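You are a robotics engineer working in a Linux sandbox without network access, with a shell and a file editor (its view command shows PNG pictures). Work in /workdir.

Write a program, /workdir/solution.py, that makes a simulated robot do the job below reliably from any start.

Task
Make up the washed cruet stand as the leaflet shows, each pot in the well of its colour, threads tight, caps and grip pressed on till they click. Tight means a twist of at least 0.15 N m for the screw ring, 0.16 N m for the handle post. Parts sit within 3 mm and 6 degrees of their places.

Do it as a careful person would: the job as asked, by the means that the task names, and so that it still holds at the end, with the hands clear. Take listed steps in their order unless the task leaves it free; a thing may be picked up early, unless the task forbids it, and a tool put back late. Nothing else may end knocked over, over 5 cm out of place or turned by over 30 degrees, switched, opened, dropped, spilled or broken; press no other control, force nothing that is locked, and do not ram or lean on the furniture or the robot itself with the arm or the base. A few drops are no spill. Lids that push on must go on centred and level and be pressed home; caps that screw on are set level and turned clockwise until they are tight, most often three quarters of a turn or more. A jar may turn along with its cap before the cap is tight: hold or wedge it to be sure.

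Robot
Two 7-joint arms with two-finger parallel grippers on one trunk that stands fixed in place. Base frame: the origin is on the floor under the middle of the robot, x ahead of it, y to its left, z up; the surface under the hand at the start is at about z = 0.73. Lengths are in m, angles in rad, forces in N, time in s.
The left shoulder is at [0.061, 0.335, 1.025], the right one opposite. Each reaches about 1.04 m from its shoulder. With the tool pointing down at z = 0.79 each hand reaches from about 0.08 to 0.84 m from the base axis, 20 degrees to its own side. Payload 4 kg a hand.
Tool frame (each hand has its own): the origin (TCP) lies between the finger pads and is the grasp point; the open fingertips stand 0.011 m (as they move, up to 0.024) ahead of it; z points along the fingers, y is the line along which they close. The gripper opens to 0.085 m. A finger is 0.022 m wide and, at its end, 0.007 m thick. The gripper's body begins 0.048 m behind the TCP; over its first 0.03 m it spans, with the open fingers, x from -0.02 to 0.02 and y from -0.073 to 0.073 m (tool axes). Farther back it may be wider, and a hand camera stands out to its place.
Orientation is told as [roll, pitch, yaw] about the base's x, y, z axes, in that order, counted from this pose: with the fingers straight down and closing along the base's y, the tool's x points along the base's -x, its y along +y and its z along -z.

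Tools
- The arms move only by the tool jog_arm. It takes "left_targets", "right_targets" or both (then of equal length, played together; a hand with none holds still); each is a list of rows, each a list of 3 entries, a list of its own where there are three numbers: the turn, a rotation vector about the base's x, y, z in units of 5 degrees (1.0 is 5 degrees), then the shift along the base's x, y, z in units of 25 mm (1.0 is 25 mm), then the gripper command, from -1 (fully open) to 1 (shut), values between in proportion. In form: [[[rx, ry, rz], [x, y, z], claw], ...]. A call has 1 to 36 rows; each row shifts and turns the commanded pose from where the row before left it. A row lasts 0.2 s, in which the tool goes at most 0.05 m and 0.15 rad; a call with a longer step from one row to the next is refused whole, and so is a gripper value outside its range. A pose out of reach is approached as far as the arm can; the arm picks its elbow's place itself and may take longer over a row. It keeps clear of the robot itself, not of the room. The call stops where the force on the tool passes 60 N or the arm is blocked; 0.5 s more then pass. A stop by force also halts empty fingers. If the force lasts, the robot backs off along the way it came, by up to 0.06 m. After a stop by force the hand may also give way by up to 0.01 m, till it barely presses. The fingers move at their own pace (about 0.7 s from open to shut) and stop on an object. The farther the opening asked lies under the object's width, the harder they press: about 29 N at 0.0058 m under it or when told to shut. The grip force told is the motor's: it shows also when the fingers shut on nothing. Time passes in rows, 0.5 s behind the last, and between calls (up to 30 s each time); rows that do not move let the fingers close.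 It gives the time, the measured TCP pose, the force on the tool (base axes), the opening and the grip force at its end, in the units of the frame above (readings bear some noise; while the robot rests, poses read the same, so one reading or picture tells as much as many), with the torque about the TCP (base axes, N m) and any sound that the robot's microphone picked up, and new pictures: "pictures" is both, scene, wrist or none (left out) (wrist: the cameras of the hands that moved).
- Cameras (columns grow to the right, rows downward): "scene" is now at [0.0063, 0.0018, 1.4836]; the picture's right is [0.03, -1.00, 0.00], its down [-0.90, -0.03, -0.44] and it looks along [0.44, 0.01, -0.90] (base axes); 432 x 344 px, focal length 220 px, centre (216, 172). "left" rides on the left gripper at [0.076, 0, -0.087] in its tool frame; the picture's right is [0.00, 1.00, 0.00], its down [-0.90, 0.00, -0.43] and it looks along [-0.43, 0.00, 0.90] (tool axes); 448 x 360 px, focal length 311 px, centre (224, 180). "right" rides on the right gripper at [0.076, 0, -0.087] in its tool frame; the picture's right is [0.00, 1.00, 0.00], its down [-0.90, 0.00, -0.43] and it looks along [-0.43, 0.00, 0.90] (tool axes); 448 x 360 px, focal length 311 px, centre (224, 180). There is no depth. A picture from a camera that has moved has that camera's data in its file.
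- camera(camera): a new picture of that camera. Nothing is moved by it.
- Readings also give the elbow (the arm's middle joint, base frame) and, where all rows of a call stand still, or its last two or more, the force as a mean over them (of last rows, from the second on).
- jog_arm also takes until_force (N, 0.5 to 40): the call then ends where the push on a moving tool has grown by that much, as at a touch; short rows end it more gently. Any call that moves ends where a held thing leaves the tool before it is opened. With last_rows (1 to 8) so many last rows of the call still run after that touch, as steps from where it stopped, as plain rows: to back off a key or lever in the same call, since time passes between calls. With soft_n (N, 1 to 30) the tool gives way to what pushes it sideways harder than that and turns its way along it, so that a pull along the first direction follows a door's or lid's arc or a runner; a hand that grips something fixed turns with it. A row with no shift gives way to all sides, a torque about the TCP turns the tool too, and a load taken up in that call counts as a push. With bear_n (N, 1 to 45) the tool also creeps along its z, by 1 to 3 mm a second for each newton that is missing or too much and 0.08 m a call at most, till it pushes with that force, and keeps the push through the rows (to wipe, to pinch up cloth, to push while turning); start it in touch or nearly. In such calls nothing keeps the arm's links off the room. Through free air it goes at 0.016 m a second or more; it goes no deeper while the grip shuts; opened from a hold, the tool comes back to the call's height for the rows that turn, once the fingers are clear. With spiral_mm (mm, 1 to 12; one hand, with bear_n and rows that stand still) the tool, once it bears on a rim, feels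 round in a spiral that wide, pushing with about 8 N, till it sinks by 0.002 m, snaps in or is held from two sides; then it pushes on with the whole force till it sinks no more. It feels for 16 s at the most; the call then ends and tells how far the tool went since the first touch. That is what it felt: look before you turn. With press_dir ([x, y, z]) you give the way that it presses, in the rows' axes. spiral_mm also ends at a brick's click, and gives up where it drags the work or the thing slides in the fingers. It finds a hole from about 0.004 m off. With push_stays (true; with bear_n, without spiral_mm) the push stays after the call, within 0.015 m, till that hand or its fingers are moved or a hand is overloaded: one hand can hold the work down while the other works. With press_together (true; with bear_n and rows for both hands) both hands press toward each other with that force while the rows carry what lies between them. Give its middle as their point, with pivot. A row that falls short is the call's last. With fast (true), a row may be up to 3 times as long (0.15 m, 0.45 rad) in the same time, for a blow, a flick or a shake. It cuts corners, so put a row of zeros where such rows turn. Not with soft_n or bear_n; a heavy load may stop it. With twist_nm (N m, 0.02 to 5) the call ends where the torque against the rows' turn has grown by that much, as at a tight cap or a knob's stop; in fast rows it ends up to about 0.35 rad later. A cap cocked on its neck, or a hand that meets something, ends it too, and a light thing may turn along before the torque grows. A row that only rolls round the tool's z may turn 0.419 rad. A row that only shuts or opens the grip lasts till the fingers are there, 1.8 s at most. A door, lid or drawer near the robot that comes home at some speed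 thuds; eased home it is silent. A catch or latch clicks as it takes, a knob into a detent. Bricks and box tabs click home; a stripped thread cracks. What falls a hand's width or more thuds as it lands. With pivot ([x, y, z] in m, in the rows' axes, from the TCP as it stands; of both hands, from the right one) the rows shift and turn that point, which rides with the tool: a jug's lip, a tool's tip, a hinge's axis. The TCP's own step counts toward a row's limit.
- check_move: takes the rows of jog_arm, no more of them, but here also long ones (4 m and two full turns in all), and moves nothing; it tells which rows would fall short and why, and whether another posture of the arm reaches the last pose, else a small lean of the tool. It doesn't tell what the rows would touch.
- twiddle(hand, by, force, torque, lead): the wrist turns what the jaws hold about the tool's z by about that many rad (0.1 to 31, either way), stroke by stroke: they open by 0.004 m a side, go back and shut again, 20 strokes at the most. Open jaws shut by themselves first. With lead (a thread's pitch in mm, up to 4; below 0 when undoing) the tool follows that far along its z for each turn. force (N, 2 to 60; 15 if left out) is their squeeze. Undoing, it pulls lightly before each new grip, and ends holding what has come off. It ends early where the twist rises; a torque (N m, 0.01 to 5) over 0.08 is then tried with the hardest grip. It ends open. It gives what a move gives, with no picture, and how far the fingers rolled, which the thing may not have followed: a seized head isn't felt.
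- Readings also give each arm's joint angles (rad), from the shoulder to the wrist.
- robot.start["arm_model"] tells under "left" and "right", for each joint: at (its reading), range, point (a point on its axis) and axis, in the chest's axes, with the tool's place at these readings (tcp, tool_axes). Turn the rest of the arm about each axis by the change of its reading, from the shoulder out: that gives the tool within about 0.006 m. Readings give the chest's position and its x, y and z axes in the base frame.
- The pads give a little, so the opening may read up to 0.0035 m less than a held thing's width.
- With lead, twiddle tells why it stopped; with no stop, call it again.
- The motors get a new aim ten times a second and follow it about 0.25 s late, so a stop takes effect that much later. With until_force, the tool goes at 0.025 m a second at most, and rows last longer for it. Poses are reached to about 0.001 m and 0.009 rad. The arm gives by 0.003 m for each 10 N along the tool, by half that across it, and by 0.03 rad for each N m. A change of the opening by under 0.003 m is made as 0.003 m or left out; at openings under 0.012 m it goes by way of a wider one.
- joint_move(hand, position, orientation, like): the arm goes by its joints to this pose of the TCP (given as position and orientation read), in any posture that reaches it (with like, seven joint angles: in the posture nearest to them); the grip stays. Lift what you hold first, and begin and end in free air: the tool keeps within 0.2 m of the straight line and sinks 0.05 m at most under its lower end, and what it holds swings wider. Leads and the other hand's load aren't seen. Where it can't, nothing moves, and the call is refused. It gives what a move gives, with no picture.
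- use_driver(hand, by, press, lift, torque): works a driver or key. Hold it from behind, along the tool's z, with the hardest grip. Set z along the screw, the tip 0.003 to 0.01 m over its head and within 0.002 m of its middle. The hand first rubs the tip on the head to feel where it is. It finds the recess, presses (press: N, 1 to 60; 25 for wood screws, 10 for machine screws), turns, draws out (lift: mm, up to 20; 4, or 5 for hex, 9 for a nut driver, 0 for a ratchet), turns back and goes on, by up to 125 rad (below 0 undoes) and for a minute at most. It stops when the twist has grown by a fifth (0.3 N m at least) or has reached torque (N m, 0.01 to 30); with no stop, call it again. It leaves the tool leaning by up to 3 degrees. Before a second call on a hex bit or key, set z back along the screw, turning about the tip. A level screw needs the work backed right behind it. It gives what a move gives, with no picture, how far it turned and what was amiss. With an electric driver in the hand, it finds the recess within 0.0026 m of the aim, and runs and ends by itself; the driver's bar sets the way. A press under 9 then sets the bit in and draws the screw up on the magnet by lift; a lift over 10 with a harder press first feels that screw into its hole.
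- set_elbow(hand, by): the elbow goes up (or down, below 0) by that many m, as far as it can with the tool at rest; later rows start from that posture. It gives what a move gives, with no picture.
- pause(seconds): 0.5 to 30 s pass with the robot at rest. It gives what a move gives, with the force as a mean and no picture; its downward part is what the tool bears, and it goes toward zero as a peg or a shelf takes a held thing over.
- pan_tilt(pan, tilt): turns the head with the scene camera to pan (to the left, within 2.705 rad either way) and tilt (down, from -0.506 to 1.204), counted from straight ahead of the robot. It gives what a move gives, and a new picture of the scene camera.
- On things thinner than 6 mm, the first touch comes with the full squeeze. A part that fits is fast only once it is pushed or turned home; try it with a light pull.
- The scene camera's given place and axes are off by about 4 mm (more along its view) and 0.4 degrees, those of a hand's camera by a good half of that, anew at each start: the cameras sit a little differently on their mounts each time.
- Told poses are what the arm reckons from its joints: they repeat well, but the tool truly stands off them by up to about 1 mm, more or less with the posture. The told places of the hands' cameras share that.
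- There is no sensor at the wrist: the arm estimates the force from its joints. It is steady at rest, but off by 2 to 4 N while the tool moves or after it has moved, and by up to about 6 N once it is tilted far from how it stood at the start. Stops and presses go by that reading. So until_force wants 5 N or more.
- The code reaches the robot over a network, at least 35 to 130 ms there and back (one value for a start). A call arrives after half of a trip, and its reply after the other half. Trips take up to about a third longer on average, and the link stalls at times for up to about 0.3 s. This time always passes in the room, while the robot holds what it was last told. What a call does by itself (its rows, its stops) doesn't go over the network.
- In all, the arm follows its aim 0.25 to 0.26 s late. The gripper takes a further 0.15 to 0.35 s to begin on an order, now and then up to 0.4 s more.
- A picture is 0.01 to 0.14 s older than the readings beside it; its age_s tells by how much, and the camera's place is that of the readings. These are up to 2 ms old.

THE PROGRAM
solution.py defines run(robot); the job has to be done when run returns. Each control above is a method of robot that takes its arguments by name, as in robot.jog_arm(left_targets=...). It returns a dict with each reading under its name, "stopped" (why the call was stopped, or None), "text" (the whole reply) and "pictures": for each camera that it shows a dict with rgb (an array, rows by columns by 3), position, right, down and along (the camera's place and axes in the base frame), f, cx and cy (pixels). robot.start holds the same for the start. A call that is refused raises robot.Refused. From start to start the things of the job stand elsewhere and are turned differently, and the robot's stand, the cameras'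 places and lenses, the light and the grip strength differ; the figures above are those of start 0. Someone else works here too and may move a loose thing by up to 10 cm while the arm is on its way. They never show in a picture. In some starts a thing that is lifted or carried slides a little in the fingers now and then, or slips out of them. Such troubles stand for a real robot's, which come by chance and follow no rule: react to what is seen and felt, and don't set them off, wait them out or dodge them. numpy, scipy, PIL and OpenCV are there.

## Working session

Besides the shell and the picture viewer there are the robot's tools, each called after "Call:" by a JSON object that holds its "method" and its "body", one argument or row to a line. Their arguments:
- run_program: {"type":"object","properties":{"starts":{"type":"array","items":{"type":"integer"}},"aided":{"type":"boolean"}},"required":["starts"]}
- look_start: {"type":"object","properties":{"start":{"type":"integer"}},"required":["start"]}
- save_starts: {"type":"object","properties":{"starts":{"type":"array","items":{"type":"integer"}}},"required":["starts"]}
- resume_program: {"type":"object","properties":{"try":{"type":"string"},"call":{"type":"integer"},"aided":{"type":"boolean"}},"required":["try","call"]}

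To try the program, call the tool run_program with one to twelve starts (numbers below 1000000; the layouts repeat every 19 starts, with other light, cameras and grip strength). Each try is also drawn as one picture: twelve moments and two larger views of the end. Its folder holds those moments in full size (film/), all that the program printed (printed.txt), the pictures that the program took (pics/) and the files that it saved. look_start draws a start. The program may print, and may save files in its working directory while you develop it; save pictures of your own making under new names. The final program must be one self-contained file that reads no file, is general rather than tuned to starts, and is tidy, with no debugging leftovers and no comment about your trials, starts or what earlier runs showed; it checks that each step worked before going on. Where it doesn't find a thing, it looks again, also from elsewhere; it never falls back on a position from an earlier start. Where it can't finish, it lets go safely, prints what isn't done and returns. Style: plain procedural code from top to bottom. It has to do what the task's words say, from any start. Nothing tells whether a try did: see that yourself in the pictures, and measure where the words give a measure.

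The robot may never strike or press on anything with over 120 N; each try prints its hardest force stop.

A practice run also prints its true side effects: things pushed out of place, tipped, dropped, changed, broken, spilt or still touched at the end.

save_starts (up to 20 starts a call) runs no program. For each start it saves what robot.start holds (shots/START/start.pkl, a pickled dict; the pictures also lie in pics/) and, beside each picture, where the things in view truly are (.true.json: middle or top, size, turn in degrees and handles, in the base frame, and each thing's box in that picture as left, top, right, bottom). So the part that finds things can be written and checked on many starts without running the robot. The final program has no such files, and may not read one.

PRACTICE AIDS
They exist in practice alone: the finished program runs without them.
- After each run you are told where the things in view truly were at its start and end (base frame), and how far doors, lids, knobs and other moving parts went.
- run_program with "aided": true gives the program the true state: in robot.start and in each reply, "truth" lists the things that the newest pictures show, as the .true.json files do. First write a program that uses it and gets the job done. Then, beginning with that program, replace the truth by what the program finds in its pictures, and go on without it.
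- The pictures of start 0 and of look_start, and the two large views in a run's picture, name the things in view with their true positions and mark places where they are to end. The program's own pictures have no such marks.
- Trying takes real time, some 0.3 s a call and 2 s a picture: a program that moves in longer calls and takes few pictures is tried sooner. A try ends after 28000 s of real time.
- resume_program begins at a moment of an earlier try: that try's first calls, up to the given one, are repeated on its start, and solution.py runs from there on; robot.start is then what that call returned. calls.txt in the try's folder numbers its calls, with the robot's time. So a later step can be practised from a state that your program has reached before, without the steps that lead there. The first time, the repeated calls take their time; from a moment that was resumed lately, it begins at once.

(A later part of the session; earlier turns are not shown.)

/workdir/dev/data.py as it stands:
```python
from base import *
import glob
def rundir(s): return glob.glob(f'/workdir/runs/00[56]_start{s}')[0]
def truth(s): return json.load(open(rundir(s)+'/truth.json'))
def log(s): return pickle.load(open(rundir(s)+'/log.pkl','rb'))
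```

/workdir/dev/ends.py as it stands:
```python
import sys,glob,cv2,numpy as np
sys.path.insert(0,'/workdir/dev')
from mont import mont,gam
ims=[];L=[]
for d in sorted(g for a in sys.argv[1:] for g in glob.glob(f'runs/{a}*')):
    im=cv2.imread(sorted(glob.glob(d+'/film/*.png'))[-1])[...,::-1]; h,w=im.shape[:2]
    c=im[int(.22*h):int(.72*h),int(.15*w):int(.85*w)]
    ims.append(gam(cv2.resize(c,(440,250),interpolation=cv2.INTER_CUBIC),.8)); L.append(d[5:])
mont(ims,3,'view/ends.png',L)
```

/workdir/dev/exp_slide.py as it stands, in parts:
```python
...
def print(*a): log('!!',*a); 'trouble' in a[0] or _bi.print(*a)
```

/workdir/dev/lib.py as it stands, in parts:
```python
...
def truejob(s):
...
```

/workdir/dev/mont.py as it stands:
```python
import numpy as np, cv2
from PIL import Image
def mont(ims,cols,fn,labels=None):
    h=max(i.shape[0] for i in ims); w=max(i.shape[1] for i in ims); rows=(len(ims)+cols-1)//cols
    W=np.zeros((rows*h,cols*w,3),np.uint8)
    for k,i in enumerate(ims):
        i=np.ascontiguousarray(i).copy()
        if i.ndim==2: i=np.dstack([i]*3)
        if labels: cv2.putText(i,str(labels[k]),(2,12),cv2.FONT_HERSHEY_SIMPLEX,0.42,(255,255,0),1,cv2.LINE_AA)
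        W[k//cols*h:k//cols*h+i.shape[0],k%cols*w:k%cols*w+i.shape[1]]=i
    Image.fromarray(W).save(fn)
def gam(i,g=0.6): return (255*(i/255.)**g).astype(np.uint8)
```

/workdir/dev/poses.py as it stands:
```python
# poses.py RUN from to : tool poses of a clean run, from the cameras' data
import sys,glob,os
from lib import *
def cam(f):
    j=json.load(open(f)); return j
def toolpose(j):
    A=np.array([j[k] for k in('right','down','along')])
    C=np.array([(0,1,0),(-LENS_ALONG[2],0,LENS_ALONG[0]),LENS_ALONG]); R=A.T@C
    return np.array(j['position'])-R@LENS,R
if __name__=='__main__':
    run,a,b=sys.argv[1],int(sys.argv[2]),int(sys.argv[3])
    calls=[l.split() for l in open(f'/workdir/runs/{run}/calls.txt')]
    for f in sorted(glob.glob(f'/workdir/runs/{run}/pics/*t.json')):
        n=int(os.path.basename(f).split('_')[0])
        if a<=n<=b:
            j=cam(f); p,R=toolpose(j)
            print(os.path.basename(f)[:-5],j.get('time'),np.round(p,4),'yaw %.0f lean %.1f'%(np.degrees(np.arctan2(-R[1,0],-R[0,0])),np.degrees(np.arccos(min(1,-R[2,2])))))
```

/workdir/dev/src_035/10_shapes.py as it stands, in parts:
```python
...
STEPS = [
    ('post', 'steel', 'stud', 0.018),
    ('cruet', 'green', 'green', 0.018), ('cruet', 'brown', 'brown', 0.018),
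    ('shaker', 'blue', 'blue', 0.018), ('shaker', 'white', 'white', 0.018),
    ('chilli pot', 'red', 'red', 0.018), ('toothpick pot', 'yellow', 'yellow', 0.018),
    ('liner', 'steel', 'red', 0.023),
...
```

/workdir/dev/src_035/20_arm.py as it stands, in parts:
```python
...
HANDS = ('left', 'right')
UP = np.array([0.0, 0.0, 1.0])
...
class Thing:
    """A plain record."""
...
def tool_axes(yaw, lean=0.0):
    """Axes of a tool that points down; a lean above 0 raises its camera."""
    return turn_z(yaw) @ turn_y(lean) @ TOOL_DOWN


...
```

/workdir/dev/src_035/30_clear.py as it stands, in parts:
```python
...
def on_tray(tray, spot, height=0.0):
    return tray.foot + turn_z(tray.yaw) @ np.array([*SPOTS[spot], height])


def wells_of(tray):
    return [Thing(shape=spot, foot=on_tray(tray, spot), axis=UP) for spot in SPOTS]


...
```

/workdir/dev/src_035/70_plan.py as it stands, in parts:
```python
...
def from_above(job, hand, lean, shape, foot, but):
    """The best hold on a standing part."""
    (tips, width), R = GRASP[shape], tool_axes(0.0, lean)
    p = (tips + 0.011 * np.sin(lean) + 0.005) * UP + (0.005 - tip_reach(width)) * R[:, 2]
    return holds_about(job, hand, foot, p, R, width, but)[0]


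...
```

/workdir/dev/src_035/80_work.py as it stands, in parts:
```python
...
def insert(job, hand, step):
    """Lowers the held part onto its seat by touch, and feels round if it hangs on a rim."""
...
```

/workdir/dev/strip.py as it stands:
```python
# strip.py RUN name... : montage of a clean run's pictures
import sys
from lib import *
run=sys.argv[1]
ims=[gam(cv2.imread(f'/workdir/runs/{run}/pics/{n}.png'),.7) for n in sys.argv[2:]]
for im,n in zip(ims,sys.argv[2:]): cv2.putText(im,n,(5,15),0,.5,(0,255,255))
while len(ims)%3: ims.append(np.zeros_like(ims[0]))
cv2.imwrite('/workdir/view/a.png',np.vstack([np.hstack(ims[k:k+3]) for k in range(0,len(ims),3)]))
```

```bash
cd /workdir; cat dev/src/70_plan.py; cat dev/src/60_look.py
```

```text
# ---------------------------------------------------------------------------------------------
# Choosing how to take hold of a part and where to put it. A hold has a hand, a pose and a cost.
# ---------------------------------------------------------------------------------------------

SPARE = 0.014  # how much wider than a part the fingers open to pass it


def hold_cost(job, hand, p, R, width, but):
    """How awkward and how cramped a hand is at a pose; inf where it cannot be."""
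    arm = job.arms[hand]
    cost = max(strain(arm, p, R), strain(arm, p + 0.035 * UP, R))
    if cost == np.inf or ground_gap(job, hand_at(p, R, width)).min() < 0.0015:
        return np.inf
    spare = room(job, hand_at(p, R, width + SPARE), but)
    cost += 300 * max(0.0, 0.012 - spare) + job.whim * job.dice.random()
    return np.inf if spare < 0.002 else cost


def holds_about(job, hand, centre, p, R, width, but=()):
    """A tool pose, given about a point, turned all round that point: the best holds first."""
    holds = [Thing(hand=hand, yaw=yaw, p=centre + turn_z(yaw) @ p, R=turn_z(yaw) @ R, width=width)
             for yaw in np.arange(36) * np.pi / 18]
    for hold in holds:
        hold.cost = (hold_cost(job, hand, hold.p, hold.R, width, but)
                     + 0.15 * np.linalg.norm(turn_vector(hold.R @ job.aim[hand][1].T)))
    return sorted(holds, key=lambda hold: hold.cost)


def from_above(job, hand, lean, shape, foot, but):
    """The best hold on a standing part."""
    (tips, width), R = GRASP[shape], tool_axes(0.0, lean)
    p = (tips + 0.011 * np.sin(lean) + 0.005) * UP + (0.005 - tip_reach(width)) * R[:, 2]
    return holds_about(job, hand, foot, p, R, width, but)[0]


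def resting(part, polar):
    """A held part as it would rest at an angle from upright on the origin, and the tool's pose."""
    x, y, z = part.grip_axis
    if abs(y) > 0.7:
        R, azimuth = tool_axes(0.0), np.copysign(np.pi / 2, y)
    else:
        held_at = np.arctan2(-x, -z)
        R, azimuth = tool_axes(0.0, np.copysign(polar, held_at) - held_at), np.pi * (held_at < 0)
    lying = laid(part.shape, np.zeros(3), polar, azimuth)
    return lying, lying.foot - R @ part.grip_foot, R


def setting_down(part, polar):
    """As resting, with the tool high enough for the fingertips to clear the ground."""
    lying, p, R = resting(part, polar)
    return lying, p + max(0.0, 0.002 - hand_at(p, R, part.width)[:, 2].min()) * UP, R


def rights_itself(shape, polar):
    """Whether a shape that is let go at an angle from upright surely settles on its foot."""
    base = max(r for r, z in PROFILES[shape] if z == 0) / 1000
    return polar == 0 or polar < np.arctan2(base, balance_point(shape)) - 0.35


def lean_cost(R):
    return 1.5 * angle_between(R[:, 2], -UP) ** 2 + 3 * abs(R[2, 1])


@lru_cache(maxsize=None)
def slanted_grips(shape):
    """Ways in which the fingers fit round a shape, each with an angle from upright at which it
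    could then be put down. The pads reach past its axis by a depth, and may be off to a side."""
    profile, balance, grips = np.array(PROFILES[shape]) / 1000, balance_point(shape), []
    bands = [(2 * a[0], a[1], b[1]) for a, b in zip(profile, profile[1:])
             if a[0] == b[0] and b[1] > a[1]]
    polars = [polar for polar in (0.25, 0.5, 0.7) if rights_itself(shape, polar)]
    leans = np.radians(np.arange(-170, 171, 10))
    pads = [*product((0.012, 0.007, 0.003), (0, -0.007, 0.007)), (0.001, -0.009), (0.001, 0.009)]
    for (width, lo, hi), lean, (depth, aside) in product(bands, leans, pads):
        inset, R = min(0.008, (hi - lo) / 2), tool_axes(0.0, lean)
        at = np.clip(balance + 0.005, lo + inset, hi - inset)
        p = at * UP + R @ [aside, 0, depth - tip_reach(width)]
        held = Thing(shape=shape, foot=np.zeros(3), axis=UP, grip_foot=-p @ R, grip_axis=R[2])
        if min(part_gap(held, hand_at(p, R, width + w)).min() for w in (0.004, SPARE)) < 0.0012:
            continue
        cost = np.interp(depth, [0.001, 0.003, 0.012], [3.0, 0.55, 0.0]) + 100 * abs(aside)
        cost += 20 * abs(at - balance) + (hi - lo < 0.005)
        for polar in polars + rests(shape)[:-1]:
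            _, down, axes = resting(held, polar)
            if axes[2, 2] < -0.45 and hand_at(down, axes, width)[:, 2].min() > 0.003:
                grips.append(Thing(p=p, R=R, width=width, polar=polar,
                                   cost=cost + 2 * polar + (polar > 0) + lean_cost(axes)))
    return grips


def end_holds(job, part):
    """Holds on a lying part by its two ends, in which the tool may lean far out after it."""
    width, holds = HEIGHT[part.shape], []
    polar = min(rests(part.shape), key=lambda polar: abs(polar - np.pi / 2))
    if width + SPARE < FULL_OPEN and max(abs(part.axis[2]), abs(np.cos(polar))) < 0.15:
        for side, lean in product((0.5, -0.5), np.linspace(-1.1, 1.1, 23)):
            R = tool_axes(np.arctan2(part.axis[1], part.axis[0]) + side * np.pi, lean)
            p = middle_of(part) + (0.006 - tip_reach(width)) * R[:, 2]
            p[2] += max(0.0, 0.003 - ground_gap(job, hand_at(p, R, width)).min())
            holds.append(Thing(p=p, R=R, width=width, polar=polar, cost=12 + lean_cost(R)))
    return holds


def any_hold(job, part):
    """The best hold on a part, however it lies, for putting it down nearer to upright."""
    tilt, holds = tilt_of(part), end_holds(job, part)
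    frame = turn_z(np.arctan2(part.axis[1], part.axis[0])) @ turn_y(tilt)
    for axes in [frame @ turn_z(spin) for spin in np.arange(24) * np.pi / 12]:
        for grip in slanted_grips(part.shape):
            R, cost = axes @ grip.R, grip.cost
            if R[2, 2] < -0.45 and abs(R[2, 1]) < 0.3:
                if not rights_itself(part.shape, grip.polar):
                    cost += 7 if grip.polar > tilt - 0.3 else 3
                holds.append(copy_of(grip, p=part.foot + axes @ grip.p, R=R,
                                     cost=cost + lean_cost(R)))
    best = Thing(cost=np.inf)
    for hold, hand in product(sorted(holds, key=lambda hold: hold.cost), HANDS):
        if hold.cost < best.cost:
            cost = hold.cost + hold_cost(job, hand, hold.p, hold.R, hold.width, [part])
            best = copy_of(hold, hand=hand, cost=cost) if cost < best.cost else best
    return best


def below(job, step):
    """The parts that are already on a step's spot."""
    return [part for part in seated(job) if part.step.spot == step.spot]


def seating_costs(job, step):
    """What it costs each hand to seat a part, and the lean of the tool that a far seat needs."""
    seat, under = on_tray(job.tray, step.spot, step.height), below(job, step)
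    for lean in (0.0, 0.15, 0.3):
        costs = {hand: from_above(job, hand, lean, step.shape, seat, under).cost for hand in HANDS}
        if min(costs.values()) < np.inf:
            return costs, lean
    raise Trouble('neither hand has room at the seat of the %s' % step.shape)


def choose_hold(job, part, step):
    """A hold that takes a part straight to its seat (its polar is None), or else one that takes
    it to a better place first."""
    (seating, lean), direct, relays = seating_costs(job, step), [], []
    for hand in HANDS if tilt_of(part) < LEVEL else ():
        hold = from_above(job, hand, lean, part.shape, part.foot, [part])
        cost = hold.cost + seating[hand] - min(seating.values()) + 0.4 * is_parked(job, hand)
        direct.append(copy_of(hold, cost=cost, polar=None))
        relays.append(copy_of(from_above(job, hand, 0.0, part.shape, part.foot, [part]), polar=0.0))
    for holds, most in ((direct, 6 + job.whim), (relays, 3)):
        if any(hold.cost < most for hold in holds):
            return min(holds, key=lambda hold: hold.cost)
    hold = any_hold(job, part)
    if hold.cost == np.inf:
        raise Trouble('neither hand has room to take the %s' % part.shape)
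    return hold


def ease(arm, p, choices):
    """The least strain at a point and a little over it, with the best of some tool axes."""
    return min(max(strain(arm, p + rise * UP, R) for rise in (0.0, 0.055)) for R in choices)


def ease_of_taking(arm, p, azimuth=0.0, lean=0.0):
    return ease(arm, p, [tool_axes(azimuth, lean), tool_axes(azimuth + np.pi, -lean)])


def free_place(job, hand, polar, step):
    """The best hold for putting the held part down on a free piece of the board, where a hand
    can take it on from."""
    part, (seating, _) = job.held[hand], seating_costs(job, step)
    lying, p, R = setting_down(part, polar)
    spots = job.board.foot + (BOARD_Z - TABLE_Z) * UP + grid(0.125, 0.40, 0.025)
    spare = np.min([slab_gap(job.tray, TRAY_HALF, 1, spots)]
                   + [part_gap(other, spots + 0.02 * UP) for other in located(job)], axis=0)
    spare -= np.abs(skin(lying)[:, :2]).max()
    spots, spare = spots[spare > 0.015], spare[spare > 0.015]
    all_round = [turn_z(yaw) @ R for yaw in np.arange(8) * np.pi / 4]
    costs = [50 * max(0.0, 0.055 - gap) + distance(spot[:2], job.aim[hand][0][:2])
             + ease(job.arms[hand], spot, all_round)
             + min(seating[taker] + ease_of_taking(job.arms[taker], spot) for taker in HANDS)
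             for spot, gap in zip(spots + p[2] * UP, spare)]
    best = Thing(cost=np.inf)
    for k in np.argsort(costs)[:90:3]:
        if costs[k] < best.cost or best.cost == np.inf:
            for hold in holds_about(job, hand, spots[k], p, R, part.width):
                hold.cost += min(costs[k], 50)
                if not rights_itself(part.shape, polar):
                    x, y, _ = turn_z(hold.yaw) @ lying.axis
                    retaking = spots[k] + 0.03 * UP, np.arctan2(y, x), polar / 2
                    hold.cost += min(20, *(ease_of_taking(a, *retaking) for a in job.arms.values()))
                best = copy_of(hold, spot=spots[k]) if hold.cost < best.cost else best
    if best.cost == np.inf:
        raise Trouble('there is no free place for the %s' % part.shape)
    return best


# ---------------------------------------------------------------------------------------------
# Looking
# ---------------------------------------------------------------------------------------------

def view_of(job, hand, point, heading, height=0.0, lean=0.0):
    """A hand's view of a point from a little way off, looking in about the given direction."""
    arm, most = job.arms[hand], 0.45 if lean else 2.3
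    park(job, other_hand(hand))
    inward = bearing(arm, point) + np.pi
    yaw = inward + np.clip(wrap(heading - inward), -most, most)
    p = np.array([*point[:2], height]) + turn_z(yaw) @ [0.2 * lean - 0.045, 0, 0]
    p[0], R = max(p[0], 0.27), tool_axes(yaw, lean)
    while leaflet_gap(job.leaflet, hand_at(*cruising(job, hand, p, R), FULL_OPEN)).min() < 0.03:
        p[0] -= 0.02
    if job.claw[hand] < FULL_OPEN:
        move(job, hand, way_up(job, hand) + [FULL_OPEN])
    return travel(job, hand, p, R, look=True)


def survey_views(job, variant):
    """Each hand goes along its half of the board and back, looking the way it goes. Later
    surveys look from somewhat different places."""
    views, dice = [], np.random.default_rng(variant)
    for hand, side in zip(HANDS, (1, -1)):
        for stop in ((-0.04, 0.50, -1.6), (0.04, 0.32, -1.6), (-0.04, 0.10, -1.6), (0, 0.02, np.pi),
                     (0.03, 0, 1.7), (-0.04, 0.22, 1.6), (0.04, 0.42, 1.6)):
            x, y, heading = stop + (variant > 0) * dice.uniform(-1, 1, 3) * (0.1, 0.1, 0.7)
            point = job.board.foot + [x, side * y, 0]
            views.append(view_of(job, hand, point, side * heading, 0.98))
    return views


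def take_stock_of_table(job, views):
    for part in take_stock(job, views, job.board.foot + [0.06, 0, 0], (0.25, 0.68)):
        lose(part)


def first_look(job):
    """Finds the furniture with the head's camera, and then everything with those of the hands."""
    for hand in HANDS:
        park(job, hand)
    for variant, (pan, tilt) in enumerate(((0.0, 1.05), (0.25, 0.95), (-0.25, 1.15))):
        picture = ask(job, 'pan_tilt', pan=pan, tilt=tilt)['pictures']['scene']
        if find_furniture(job, make_view(picture, 'scene')) < 0.3:
            continue
        views, rough = survey_views(job, variant), job.tray
        job.tray = search_slab(views, tray_edges, rough.foot, grid(0.03, 0.03, 0.002),
                               rough.yaw + np.linspace(-0.04, 0.04, 5))
        calibrate(job, views)
        if fit_slab(job.tray, views, tray_edges) < 0.4:
            continue
        job.board = search_slab(views, board_edges, job.board.foot, grid(0.045, 0.03, 0.002),
                                job.board.yaw + np.linspace(-0.05, 0.05, 13))
        job.leaflet.foot = job.leaflet.foot + job.tray.foot - rough.foot
        fit_slab(job.board, views, board_edges)
        fit_slab(job.leaflet, views, leaflet_edges, reaches=(12, 8, 5, 3))
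        take_stock_of_table(job, views)
        return
    raise Trouble('the board with the tray and the leaflet was not found')


def nearer_hand(job, point):
    return min(HANDS, key=lambda hand: abs(distance(job.arms[hand].shoulder[:2], point[:2]) - 0.45)
               + 0.08 * is_parked(job, hand))


def look_round(job, point):
    """Views of a point from two sides; the tool leans out toward one that is far away."""
    hand = nearer_hand(job, point)
    arm = job.arms[hand]
    side = 1 if job.now[hand + '_joint angles'][6] * arm.senses[6] < 0 else -1
    lean = 0.85 if distance(arm.shoulder[:2], point[:2]) > 0.76 else 0.0
    return [view_of(job, hand, point, bearing(arm, point) + np.pi + side * by, lean=lean)
            for by in (1.1, -1.1)]


def check_on(job, part, views):
    """Takes stock round a part that is to be picked up, and refines its pose."""
    if part in take_stock(job, views, middle_of(part), (0.15, 0.15)):
        lose(part)
        raise Trouble('the %s has been moved' % part.shape)
    settle(job, part)


def search(job, place):
    """Takes stock round a place or, if none is given, all over the board."""
    if place is not None:
        take_stock(job, look_round(job, place), place, (0.2, 0.24))
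    else:
        job.surveys += 1
        views = survey_views(job, job.surveys)
        follow_tray(job, views)
        take_stock_of_table(job, views)


def find_part(job, step):
    """A loose part for a step. One that is lost is sought where it was, and then in turn over the
    board and on the table behind it; after many attempts, in an order that is left to chance."""
    parts = [part for part in loose(job) if kind_of(part) == (step.shape, step.colour)]
    places = [part.last_seen for part in parts if part.last_seen is not None][:1] + [None]
    for x in (0.88, 0.93):
        places += [np.array([x, job.board.foot[1] + y, TABLE_Z]) for y in (0.46, -0.46)] + [None]
    while places and all(part.foot is None for part in parts):
        search(job, places.pop(job.dice.integers(len(places)) if job.whim > 1 else 0))
    seat = on_tray(job.tray, step.spot)
    return min((part for part in parts if part.foot is not None), default=None,
               key=lambda part: distance(part.foot, seat) + tilt_of(part))


def seated(job):
    return [part for part in job.parts if part.step is not None]


def follow_tray(job, views):
    """Refits the tray, with what stands in it, to new views; gives whether it was found."""
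    def stand_edges(tray, view):
        parts = [Thing(shape=part.shape, foot=on_tray(tray, part.step.spot, part.step.height),
                       axis=UP) for part in seated(job)]
        edges = [unhidden(tray_edges(tray, view), view, parts + located(job, seated(job)))]
        for part in parts:
            points, tangents, weights = unhidden(round_edges(part, view), view,
                                                 [other for other in parts if other is not part])
            edges.append((points, tangents, 0.3 * weights))
        return joined(edges)

    tray = copy_of(job.tray)
    share = fit_slab(tray, views, stand_edges)
    if share < 0.4:
        moved = search_slab(views, stand_edges, tray.foot, grid(0.13, 0.13, 0.003),
                            tray.yaw + np.linspace(-0.6, 0.6, 41))
        tray, share = max((tray, share), (moved, fit_slab(moved, views, stand_edges)),
                          key=lambda found: found[1])
    if share < 0.25:
        return False
    job.tray = tray
    for part in seated(job):
        part.foot = on_tray(tray, part.step.spot, part.step.height)
    return True


def squared(axis):
    """A held part's axis (tool frame) as the fingers set it: along their pads, or across them."""
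    return unit(axis * ([1, 0, 1] if abs(axis[1]) < 0.7 else [0, 1, 0]))


def fit_in_hand(job, hand, view):
    """Refits a held part's pose between the fingers, where it may have sunk, slid or swung, and
    then blots it out of the view. Gives whether it showed there."""
    part, (p, R) = job.held[hand], pose(job, hand)
    inside, fits = copy_of(view, eye=(view.eye - p) @ R, axes=view.axes @ R), []
    changes = product((0.0, 0.022), [0.014], (0.0, -0.15, 0.15, -0.3, 0.3))
    for sink, slide, swing in [(0.0, 0.0, 0.0), *changes]:
        held = Thing(shape=part.shape, foot=turn_y(swing) @ part.grip_foot - sink * R[2],
                     axis=turn_y(swing) @ part.grip_axis)
        edges = unhidden(round_edges(held, inside), inside, [])
        slides = grid(slide, slide, 0.001)[:, [0, 2, 1]]
        scores = scan(inside, edges, slides) / (edges[2].sum() + 1)
        held.foot = held.foot + slides[np.argmax(scores - 15 * np.linalg.norm(slides, axis=1))]
        spread = [0.001, 0.0004, 0.0006 if slide else 0.0002, 0.003, 0.05 if swing else 0.01, 0]
        for reaches in ((4, 3), (2, 2)):
            edges, pivot = unhidden(round_edges(held, inside), inside, []), middle_of(held)
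            step, share, _ = align([(inside, edges)], pivot, spread, reaches)
            held.foot = pivot + step[:3] + turn(step[3:]) @ (held.foot - pivot)
            held.axis = turn(step[3:]) @ held.axis
        fits.append((share - 0.07 * (slide > 0) - 0.05 * (swing != 0) - 0.05 * (sink > 0), held))
    share, held = max(fits, key=lambda fit: fit[0])
    if share > 0.2:
        part.grip_foot, part.grip_axis = held.foot, squared(held.axis)
    blot(view.free, project(inside, part_points(part.shape, part.grip_foot, part.grip_axis)), 4)
    view.soft *= view.free[..., None]
    return share > 0.2
```

```bash
cd /workdir; python3 dev/strip.py 035_start167 263_left 267_left 270_left 271_left 288_right 294_right; cat runs/035_start167/pics/267_left.json | head -c 600; grep -h 'left the tool' runs/03[25]*/printed.txt | cut -c1-90
```

```text
{"position": [0.3425, 0.2324, 1.0697], "right": [-0.8661, 0.5, -0.0019], "down": [0.4516, 0.7838, 0.4263], "along": [0.2146, 0.3684, -0.9046], "f": 310.9, "cx": 224.0, "cy": 180.0, "age_s": 0.118}trouble: the left hand was stopped: stopped in row 5 (left hand): the held thing left the 
trouble: the left hand was stopped: stopped in row 8 (left hand): the held thing left the 
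trouble: the left hand was stopped: stopped in row 19 (left hand): the held thing left the
trouble: the right hand was stopped: stopped in row 5 (right hand): the held thing left th
trouble: the left hand was stopped: stopped in row 7 (left hand): the held thing left the 
```

View /workdir/view/a.png

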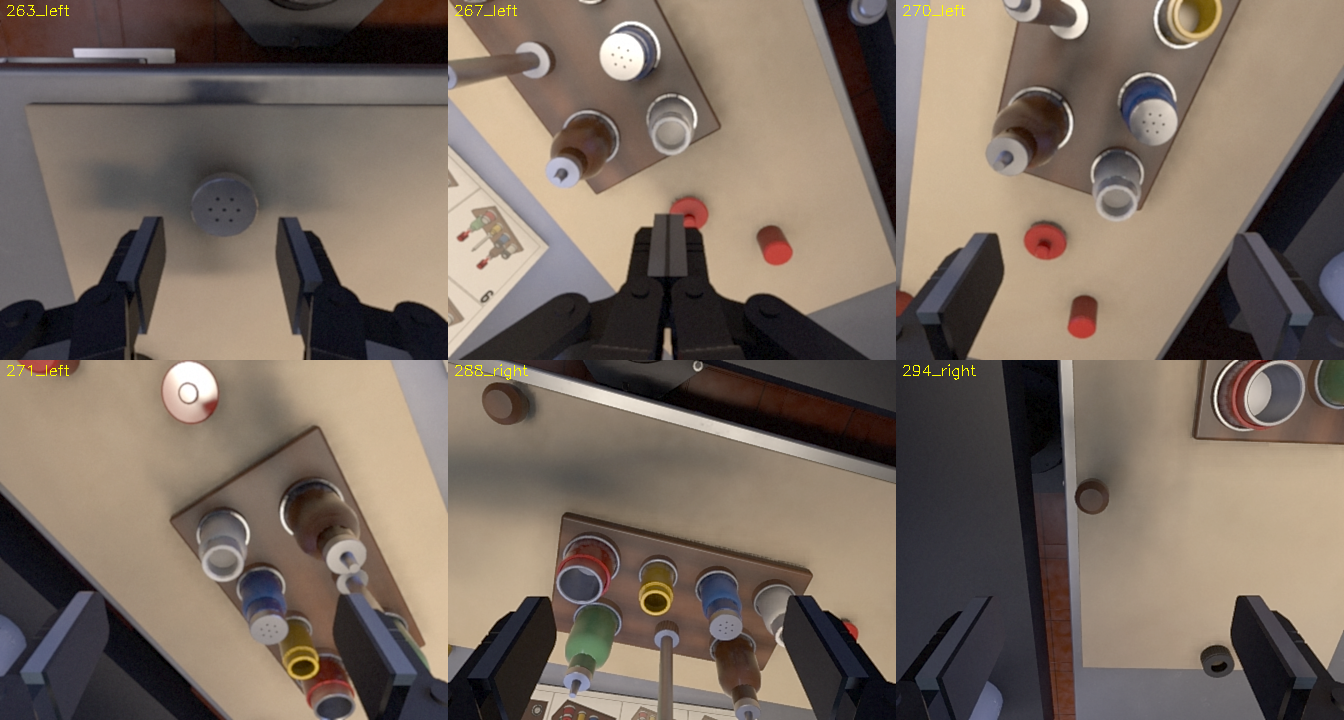

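```bash
cd /workdir; n=$(ls runs/035_start172/pics/*t.json | tail -1); echo $n; python3 dev/poses.py 035_start172 425 560 | cut -c1-100; cat dev/lib.py | head -60
```

```text
runs/035_start172/pics/557_right.json
432_right None [ 0.6837 -0.0986  0.9477] yaw -140 lean 0.5
434_left None [0.6127 0.4383 0.9469] yaw -60 lean 0.5
435_left None [0.6143 0.4378 0.8196] yaw -60 lean 0.9
438_left None [0.6409 0.0668 0.9916] yaw -90 lean 0.5
439_left None [0.6409 0.0686 0.9186] yaw -90 lean 0.1
445_left None [0.6409 0.0672 0.9442] yaw -90 lean 0.7
450_right None [ 0.5823 -0.3706  0.9494] yaw 150 lean 0.4
451_right None [ 0.5824 -0.3707  0.8187] yaw 150 lean 0.8
455_right None [ 0.6539 -0.0209  0.9912] yaw 150 lean 0.8
457_right None [ 0.4758 -0.0598  0.9906] yaw 150 lean 0.6
462_right None [ 0.4752 -0.0609  0.8492] yaw 150 lean 0.6
463_right None [ 0.4746 -0.0609  0.9483] yaw 150 lean 0.6
464_right None [ 0.4751 -0.0613  0.8178] yaw 150 lean 0.2
467_right None [ 0.6561 -0.0199  0.9911] yaw 150 lean 0.0
469_right None [ 0.4748 -0.0616  0.9912] yaw 150 lean 0.6
474_right None [ 0.4749 -0.0609  0.8485] yaw 150 lean 0.7
475_right None [ 0.475  -0.0609  0.9488] yaw 150 lean 0.8
476_right None [ 0.475  -0.0614  0.818 ] yaw 150 lean 0.6
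479_right None [ 0.6555 -0.0204  0.9899] yaw 150 lean 0.0
481_right None [ 0.4747 -0.0613  0.9915] yaw 150 lean 0.2
487_right None [ 0.475  -0.0604  0.8487] yaw 150 lean 0.5
488_right None [ 0.4754 -0.0605  0.9485] yaw 150 lean 0.6
489_right None [ 0.4752 -0.0608  0.8183] yaw 150 lean 0.6
492_right None [ 0.6556 -0.0214  0.9914] yaw 120 lean 0.8
494_right None [ 0.4743 -0.0615  0.9907] yaw 120 lean 0.4
499_right None [ 0.4762 -0.0614  0.8491] yaw 120 lean 0.4
500_right None [ 0.4753 -0.0612  0.949 ] yaw 120 lean 0.4
501_right None [ 0.4759 -0.0617  0.8182] yaw 120 lean 0.7
504_right None [ 0.6551 -0.0202  0.9903] yaw 120 lean 0.0
505_right None [ 0.6635 -0.0163  0.9527] yaw 120 lean 0.6
512_right None [ 0.6515 -0.0232  1.0007] yaw 120 lean 0.9
517_left None [0.4944 0.4443 0.9717] yaw -50 lean 0.7
519_left None [0.494  0.4456 0.8083] yaw -50 lean 0.7
522_left None [0.4493 0.2145 1.0158] yaw -80 lean 0.5
527_left None [0.4493 0.2154 0.8378] yaw -80 lean 0.9
530_right None [0.4491 0.2143 0.9735] yaw -10 lean 0.3
533_right None [0.4501 0.2128 0.974 ] yaw -10 lean 0.2
534_right None [0.4519 0.2129 0.8087] yaw -10 lean 0.6
537_right None [ 0.6129 -0.1379  1.0181] yaw -50 lean 0.9
538_right None [ 0.6125 -0.1366  0.8653] yaw -50 lean 0.0
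544_right None [ 0.6129 -0.1371  0.9085] yaw -50 lean 0.8
545_right None [ 0.4671 -0.4676  0.9739] yaw -80 lean 0.5
546_right None [ 0.4667 -0.4668  0.7973] yaw -80 lean 1.0
549_right None [ 0.5933 -0.0665  1.0061] yaw -90 lean 0.7
551_right None [ 0.5934 -0.0645  0.8546] yaw -90 lean 0.0
557_right None [ 0.5936 -0.0658  0.8957] yaw -90 lean 0.9
# loads the final-style sources as one namespace for offline work
import glob as _g, sys as _s
_s.path.insert(0,'/workdir/dev')
exec(compile(''.join(open(f).read() for f in sorted(_g.glob('/workdir/dev/src/*.py'))),'solution','exec'))
import data, pickle, json, time
SimpleNamespace=Thing
from mont import mont, gam
TNAMES={'handle post':'post','brown cruet':'cruet','green cruet':'cruet','white shaker':'shaker','blue shaker':'shaker','red chilli pot':'chilli pot','yellow toothpick pot':'toothpick pot','steel liner':'liner','pourer':'pourer','sifter':'sifter','screw ring':'ring','dust cap':'dust cap','wooden grip':'grip','red lid':'lid','yellow cap':'cap'}
COL={'handle post':'steel','brown cruet':'brown','green cruet':'green','white shaker':'white','blue shaker':'blue','red chilli pot':'red','yellow toothpick pot':'yellow','steel liner':'steel','pourer':'steel','sifter':'steel','screw ring':'black','dust cap':'red','wooden grip':'brown','red lid':'red','yellow cap':'yellow'}
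def truejob(s):
    T=data.truth(s); st=pickle.load(open(f'/workdir/shots/{s}/start.pkl','rb'))
    job=SimpleNamespace(now=st,parts=[],held={h:None for h in HANDS},aim={})
    job.arms={h:read_arm(st['arm_model'][h],np.array(st['chest position'])) for h in HANDS}
    for t in T:
        c=np.array(t['centre'])
        if t['name'] in TNAMES: pass
        elif 'tray' in t['name']: job.tray=SimpleNamespace(foot=np.array([c[0],c[1],BOARD_Z]),yaw=np.radians(t['yaw']))
        elif 'board' in t['name']: job.board=SimpleNamespace(foot=np.array([c[0],c[1],TABLE_Z]),yaw=0.)
        else:
            ly=np.radians(t['yaw']+90); job.leaflet=SimpleNamespace(foot=np.array([c[0],c[1],TABLE_Z])+turn_z(ly)@[-.0965,0,0],yaw=ly)
    return job
def crop_overlay(view,parts,edges=None,half=55,z=4,centre=None,both=True):
    c=project(view,middle_of(parts[0])[None])[0] if centre is None else centre; x0,y0=np.round(c-half).astype(int)
    M=np.float32([[z,0,-x0*z+(z-1)/2],[0,z,-y0*z+(z-1)/2]])
    im=gam(cv2.warpAffine(view.rgb,M,(2*half*z,2*half*z),flags=cv2.INTER_CUBIC),.7); ov=im.copy()
    for e in edges or [round_edges(p,view) for p in parts]:
        for q,w in zip(project(view,e[0]),e[2]):
            cv2.circle(ov,tuple(np.round(M@[*q,1]).astype(int)),1,(0,255,255) if w>.65 else (255,0,255),-1)
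    return np.hstack([im,ov]) if both else ov
_mv=make_view
def make_view(pic,*a):
    v=_mv(pic,*a); v.rgb=pic['rgb']; return v
def pics(run):
    out=[]
    with open(_g.glob(f'/workdir/runs/{run}')[0]+'/pics.pkl','rb') as f:
        while True:
            try: out.append(pickle.load(f))
            except EOFError: return out
def replay(run,upto=None,P=None):
    "job as the program had it at the picture with index upto (state before that picture), and all views so far"
    P=P or pics(run); k=upto if upto is not None else 15
    st=P[min(k,len(P)-1)]['state']; lay=int(run.split('start')[1])%19
    job=truejob(lay); job.now=P[min(k,len(P)-1)]['r']; job.mounts=st['mounts']
    for a in('tray','board','leaflet'): setattr(job,a,Thing(**st[a]))
    for d in st['parts']:
        p=Thing(**d); p.views=[]; p.step=d['step'] and Thing(**d['step']); job.parts.append(p)
        for h in d['held']: job.held[h]=p
    def view(i):
        e=P[i]; v=make_view(e['pic'],e['cam'],e['r'][e['cam']+'_gripper_width']); remount(v,job.mounts[e['cam']]); return v
    return job,P,view
def fresh(job): job.parts=[Thing(shape=a,colour=b,step=None,foot=None,axis=UP,views=[],score=0.,last_seen=None,top_way=np.zeros(3)) for a,b,_,_ in STEPS]
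def pp(p): return '%s %s %s'%(p.colour,p.shape,'lost' if p.foot is None else '%s tilt %d sh %.2f sc %.1f'%(np.round(middle_of(p),3),np.degrees(tilt_of(p)),p.share,p.score))
def survey_of(run):
    P=pics(run); k=min(i for i,e in enumerate(P) if e['who']=='pick_up' or e['state']['mounts']['left'].any()); job,_,view=replay(run,k,P)
    return job,[view(i) for i in range(1,k) if P[i]['cam']!='scene' and P[i+1]['n']-P[i]['n']!=3]
```

```bash
cd /workdir; python3 dev/poses.py 035_start168 255 420 | cut -c1-100
```

```text
256_right None [0.5282 0.1802 0.8647] yaw 150 lean 0.0
262_right None [0.5282 0.1806 0.9038] yaw 150 lean 0.9
263_right None [ 0.5528 -0.2614  0.9487] yaw 120 lean 0.2
264_right None [ 0.553  -0.2605  0.7957] yaw 120 lean 0.8
267_right None [ 0.4743 -0.2071  0.985 ] yaw 120 lean 0.8
273_right None [ 0.4752 -0.2082  0.8264] yaw 120 lean 0.4
275_left None [ 0.475  -0.2084  0.9465] yaw -140 lean 0.7
276_left None [ 0.4757 -0.2102  0.7956] yaw -140 lean 0.4
279_left None [0.5287 0.2501 0.983 ] yaw -140 lean 0.8
280_left None [0.5305 0.2482 0.864 ] yaw -140 lean 0.8
286_left None [0.5294 0.2471 0.9026] yaw -140 lean 0.7
289_right None [ 0.641  -0.2552  0.9481] yaw 70 lean 0.2
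290_right None [ 0.6402 -0.256   0.8012] yaw 70 lean 0.6
293_right None [0.5176 0.1663 0.9807] yaw 110 lean 1.0
294_right None [0.5284 0.18   0.8698] yaw 110 lean 0.8
327_left None [0.5704 0.1654 0.947 ] yaw 161 lean 0.2
369_left None [0.5721 0.1638 0.9468] yaw 162 lean 0.3
372_right None [ 0.5669 -0.281   0.9485] yaw -116 lean 0.4
373_right None [ 0.5687 -0.3606  0.9491] yaw 118 lean 0.9
374_right None [ 0.5457 -0.3237  0.9487] yaw -92 lean 2.7
375_right None [ 0.5454 -0.3228  0.8089] yaw -93 lean 2.6
378_right None [ 0.4306 -0.2296  0.9826] yaw -160 lean 20.1
383_right None [ 0.4315 -0.2307  0.8334] yaw -160 lean 20.1
386_left None [ 0.4252 -0.2334  0.9466] yaw -130 lean 0.0
387_left None [ 0.4249 -0.2343  0.7995] yaw -130 lean 0.0
390_left None [0.5306 0.2478 0.9786] yaw -130 lean 0.3
391_left None [0.5307 0.247  0.8675] yaw -130 lean 0.6
```

```bash
cd /workdir; for r in 035_start163 032_start153 032_start161; do echo $r; n=$(ls runs/$r/pics/*t.json | tail -1 | xargs basename | cut -c1-3); python3 dev/poses.py $r $((10#$n-75)) $n | awk '$NF>5 || /0\.66/' | cut -c1-90; done; grep -l 'slid off' runs/*/printed.txt runs/*/out.txt 2>/dev/null; grep -c 'no room at the seat' runs/0[23]*/printed.txt | grep -v ':0'; cat > /tmp/t.py <<'E'
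import sys; sys.path.insert(0,'/workdir/dev')
from lib import *
steps=[Thing(shape=s, colour=c, spot=spot, height=z) for s, c, spot, z in STEPS]
for lay in range(19):
    job=truejob(lay); job.whim=0; job.dice=np.random.default_rng(0); job.aim={h:(np.zeros(3),tool_axes(0)) for h in HANDS}
    out=[]
    for st in steps:
        seat=on_tray(job.tray,st.spot,st.height)
        best=[]
        for h in HANDS:
            hd=from_above(job,h,0.,st.shape,seat,wells_of(job.tray)); a=job.arms[h]
            w=hd.p+.035*UP-a.links[2]*hd.R[:,2]-a.shoulder
            L=np.sqrt(a.links[0]**2+a.links[1]**2+2*a.links[0]*a.links[1]*np.cos(.3))
            best.append(np.sqrt(L*L-w[2]**2)-np.hypot(*w[:2]))
        if max(best)<.02: out.append('%s %s %.0f/%.0f'%(st.shape,st.spot,1000*best[0],1000*best[1]))
    print(lay,out)
E
python3 /tmp/t.py
```

```text
035_start163
443_left None [ 0.4768 -0.1869  0.8479] yaw 150 lean 9.6
452_right None [ 0.6622 -0.0917  0.9934] yaw 130 lean 0.9
453_right None [ 0.6609 -0.0918  0.9191] yaw 130 lean 0.0
460_right None [ 0.6607 -0.092   0.948 ] yaw 130 lean 0.6
467_left None [0.6628 0.0778 0.9899] yaw -110 lean 0.8
468_left None [0.6622 0.0754 0.9166] yaw -110 lean 0.6
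474_left None [0.661  0.0752 0.9453] yaw -110 lean 0.8
476_right None [ 0.7356 -0.1938  0.9496] yaw 110 lean 8.6
477_right None [ 0.7357 -0.1935  0.8178] yaw 110 lean 8.6
480_right None [ 0.6589 -0.0089  0.9925] yaw 170 lean 8.9
481_right None [ 0.6585 -0.0063  0.9545] yaw 170 lean 8.6
489_right None [ 0.6583 -0.0068  1.0029] yaw 170 lean 9.2
032_start153
455_right None [ 0.5795 -0.3695  0.9498] yaw 170 lean 8.4
456_right None [ 0.5797 -0.3686  0.8198] yaw 170 lean 8.5
459_right None [ 0.661  -0.013   0.9633] yaw 170 lean 8.3
460_right None [ 0.6609 -0.0138  0.9537] yaw 170 lean 8.3
467_right None [ 0.6603 -0.0152  1.0033] yaw 169 lean 10.0
032_start161
460_left None [ 0.2289 -0.3383  0.9493] yaw 46 lean 10.3
463_left None [ 0.2294 -0.3392  0.9489] yaw 46 lean 9.9
464_left None [ 0.2301 -0.3387  0.8197] yaw 46 lean 9.9
467_left None [ 0.2758 -0.2835  0.959 ] yaw 50 lean 10.1
472_left None [ 0.2761 -0.2851  0.8475] yaw 50 lean 9.5
493_left None [0.331  0.5183 0.9743] yaw -90 lean 13.9
494_left None [0.3303 0.5183 0.8098] yaw -90 lean 14.3
497_left None [0.5259 0.4357 0.9889] yaw -80 lean 10.1
502_left None [0.5251 0.4379 0.8392] yaw -80 lean 9.0
runs/024_start92/printed.txt
runs/035_start168/printed.txt
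runs/024_start92/out.txt
runs/025_start105/out.txt
runs/027_start125/printed.txt:1
runs/035_start172/printed.txt:4
0 []
1 ['post stud 1/15', 'grip stud -14/1']
2 []
3 []
4 []
5 []
6 []
7 []
8 []
9 []
10 []
11 ['post stud 5/15', 'grip stud -9/1']
12 []
13 []
14 []
15 []
16 []
17 []
18 []
```

```bash
cd /workdir; rm -f view/*.png; python3 dev/ends.py 035; python3 dev/strip.py 035_start168 294_right 327_left 369_left; sed -n 272,312p runs/035_start168/calls.txt | tr '\n' ';'
```

```text
272 867.8 s jog_arm;273 869.4 s jog_arm;274 875.0 s jog_arm;275 877.0 s jog_arm;276 879.0 s jog_arm;277 883.5 s jog_arm;278 885.5 s jog_arm;279 891.2 s jog_arm;280 893.6 s jog_arm;281 897.4 s jog_arm;282 901.9 s jog_arm;283 904.6 s jog_arm;284 911.9 s jog_arm;285 918.7 s jog_arm;286 920.6 s jog_arm;287 927.9 s jog_arm;288 935.4 s jog_arm;289 937.0 s jog_arm;290 944.3 s jog_arm;291 951.7 s jog_arm;292 953.6 s jog_arm;293 960.9 s jog_arm;294 968.3 s jog_arm;295 969.7 s jog_arm;296 976.9 s jog_arm;297 984.3 s jog_arm;298 986.5 s jog_arm;299 993.7 s jog_arm;300 995.1 s jog_arm;301 1001.5 s jog_arm;302 1003.5 s jog_arm;303 1005.5 s jog_arm;304 1009.5 s jog_arm;305 1010.3 s jog_arm;306 1011.0 s jog_arm;307 1012.6 s jog_arm;308 1014.6 s jog_arm;309 1016.6 s jog_arm;310 1021.1 s jog_arm;311 1022.0 s jog_arm;312 1022.8 s jog_arm;
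```

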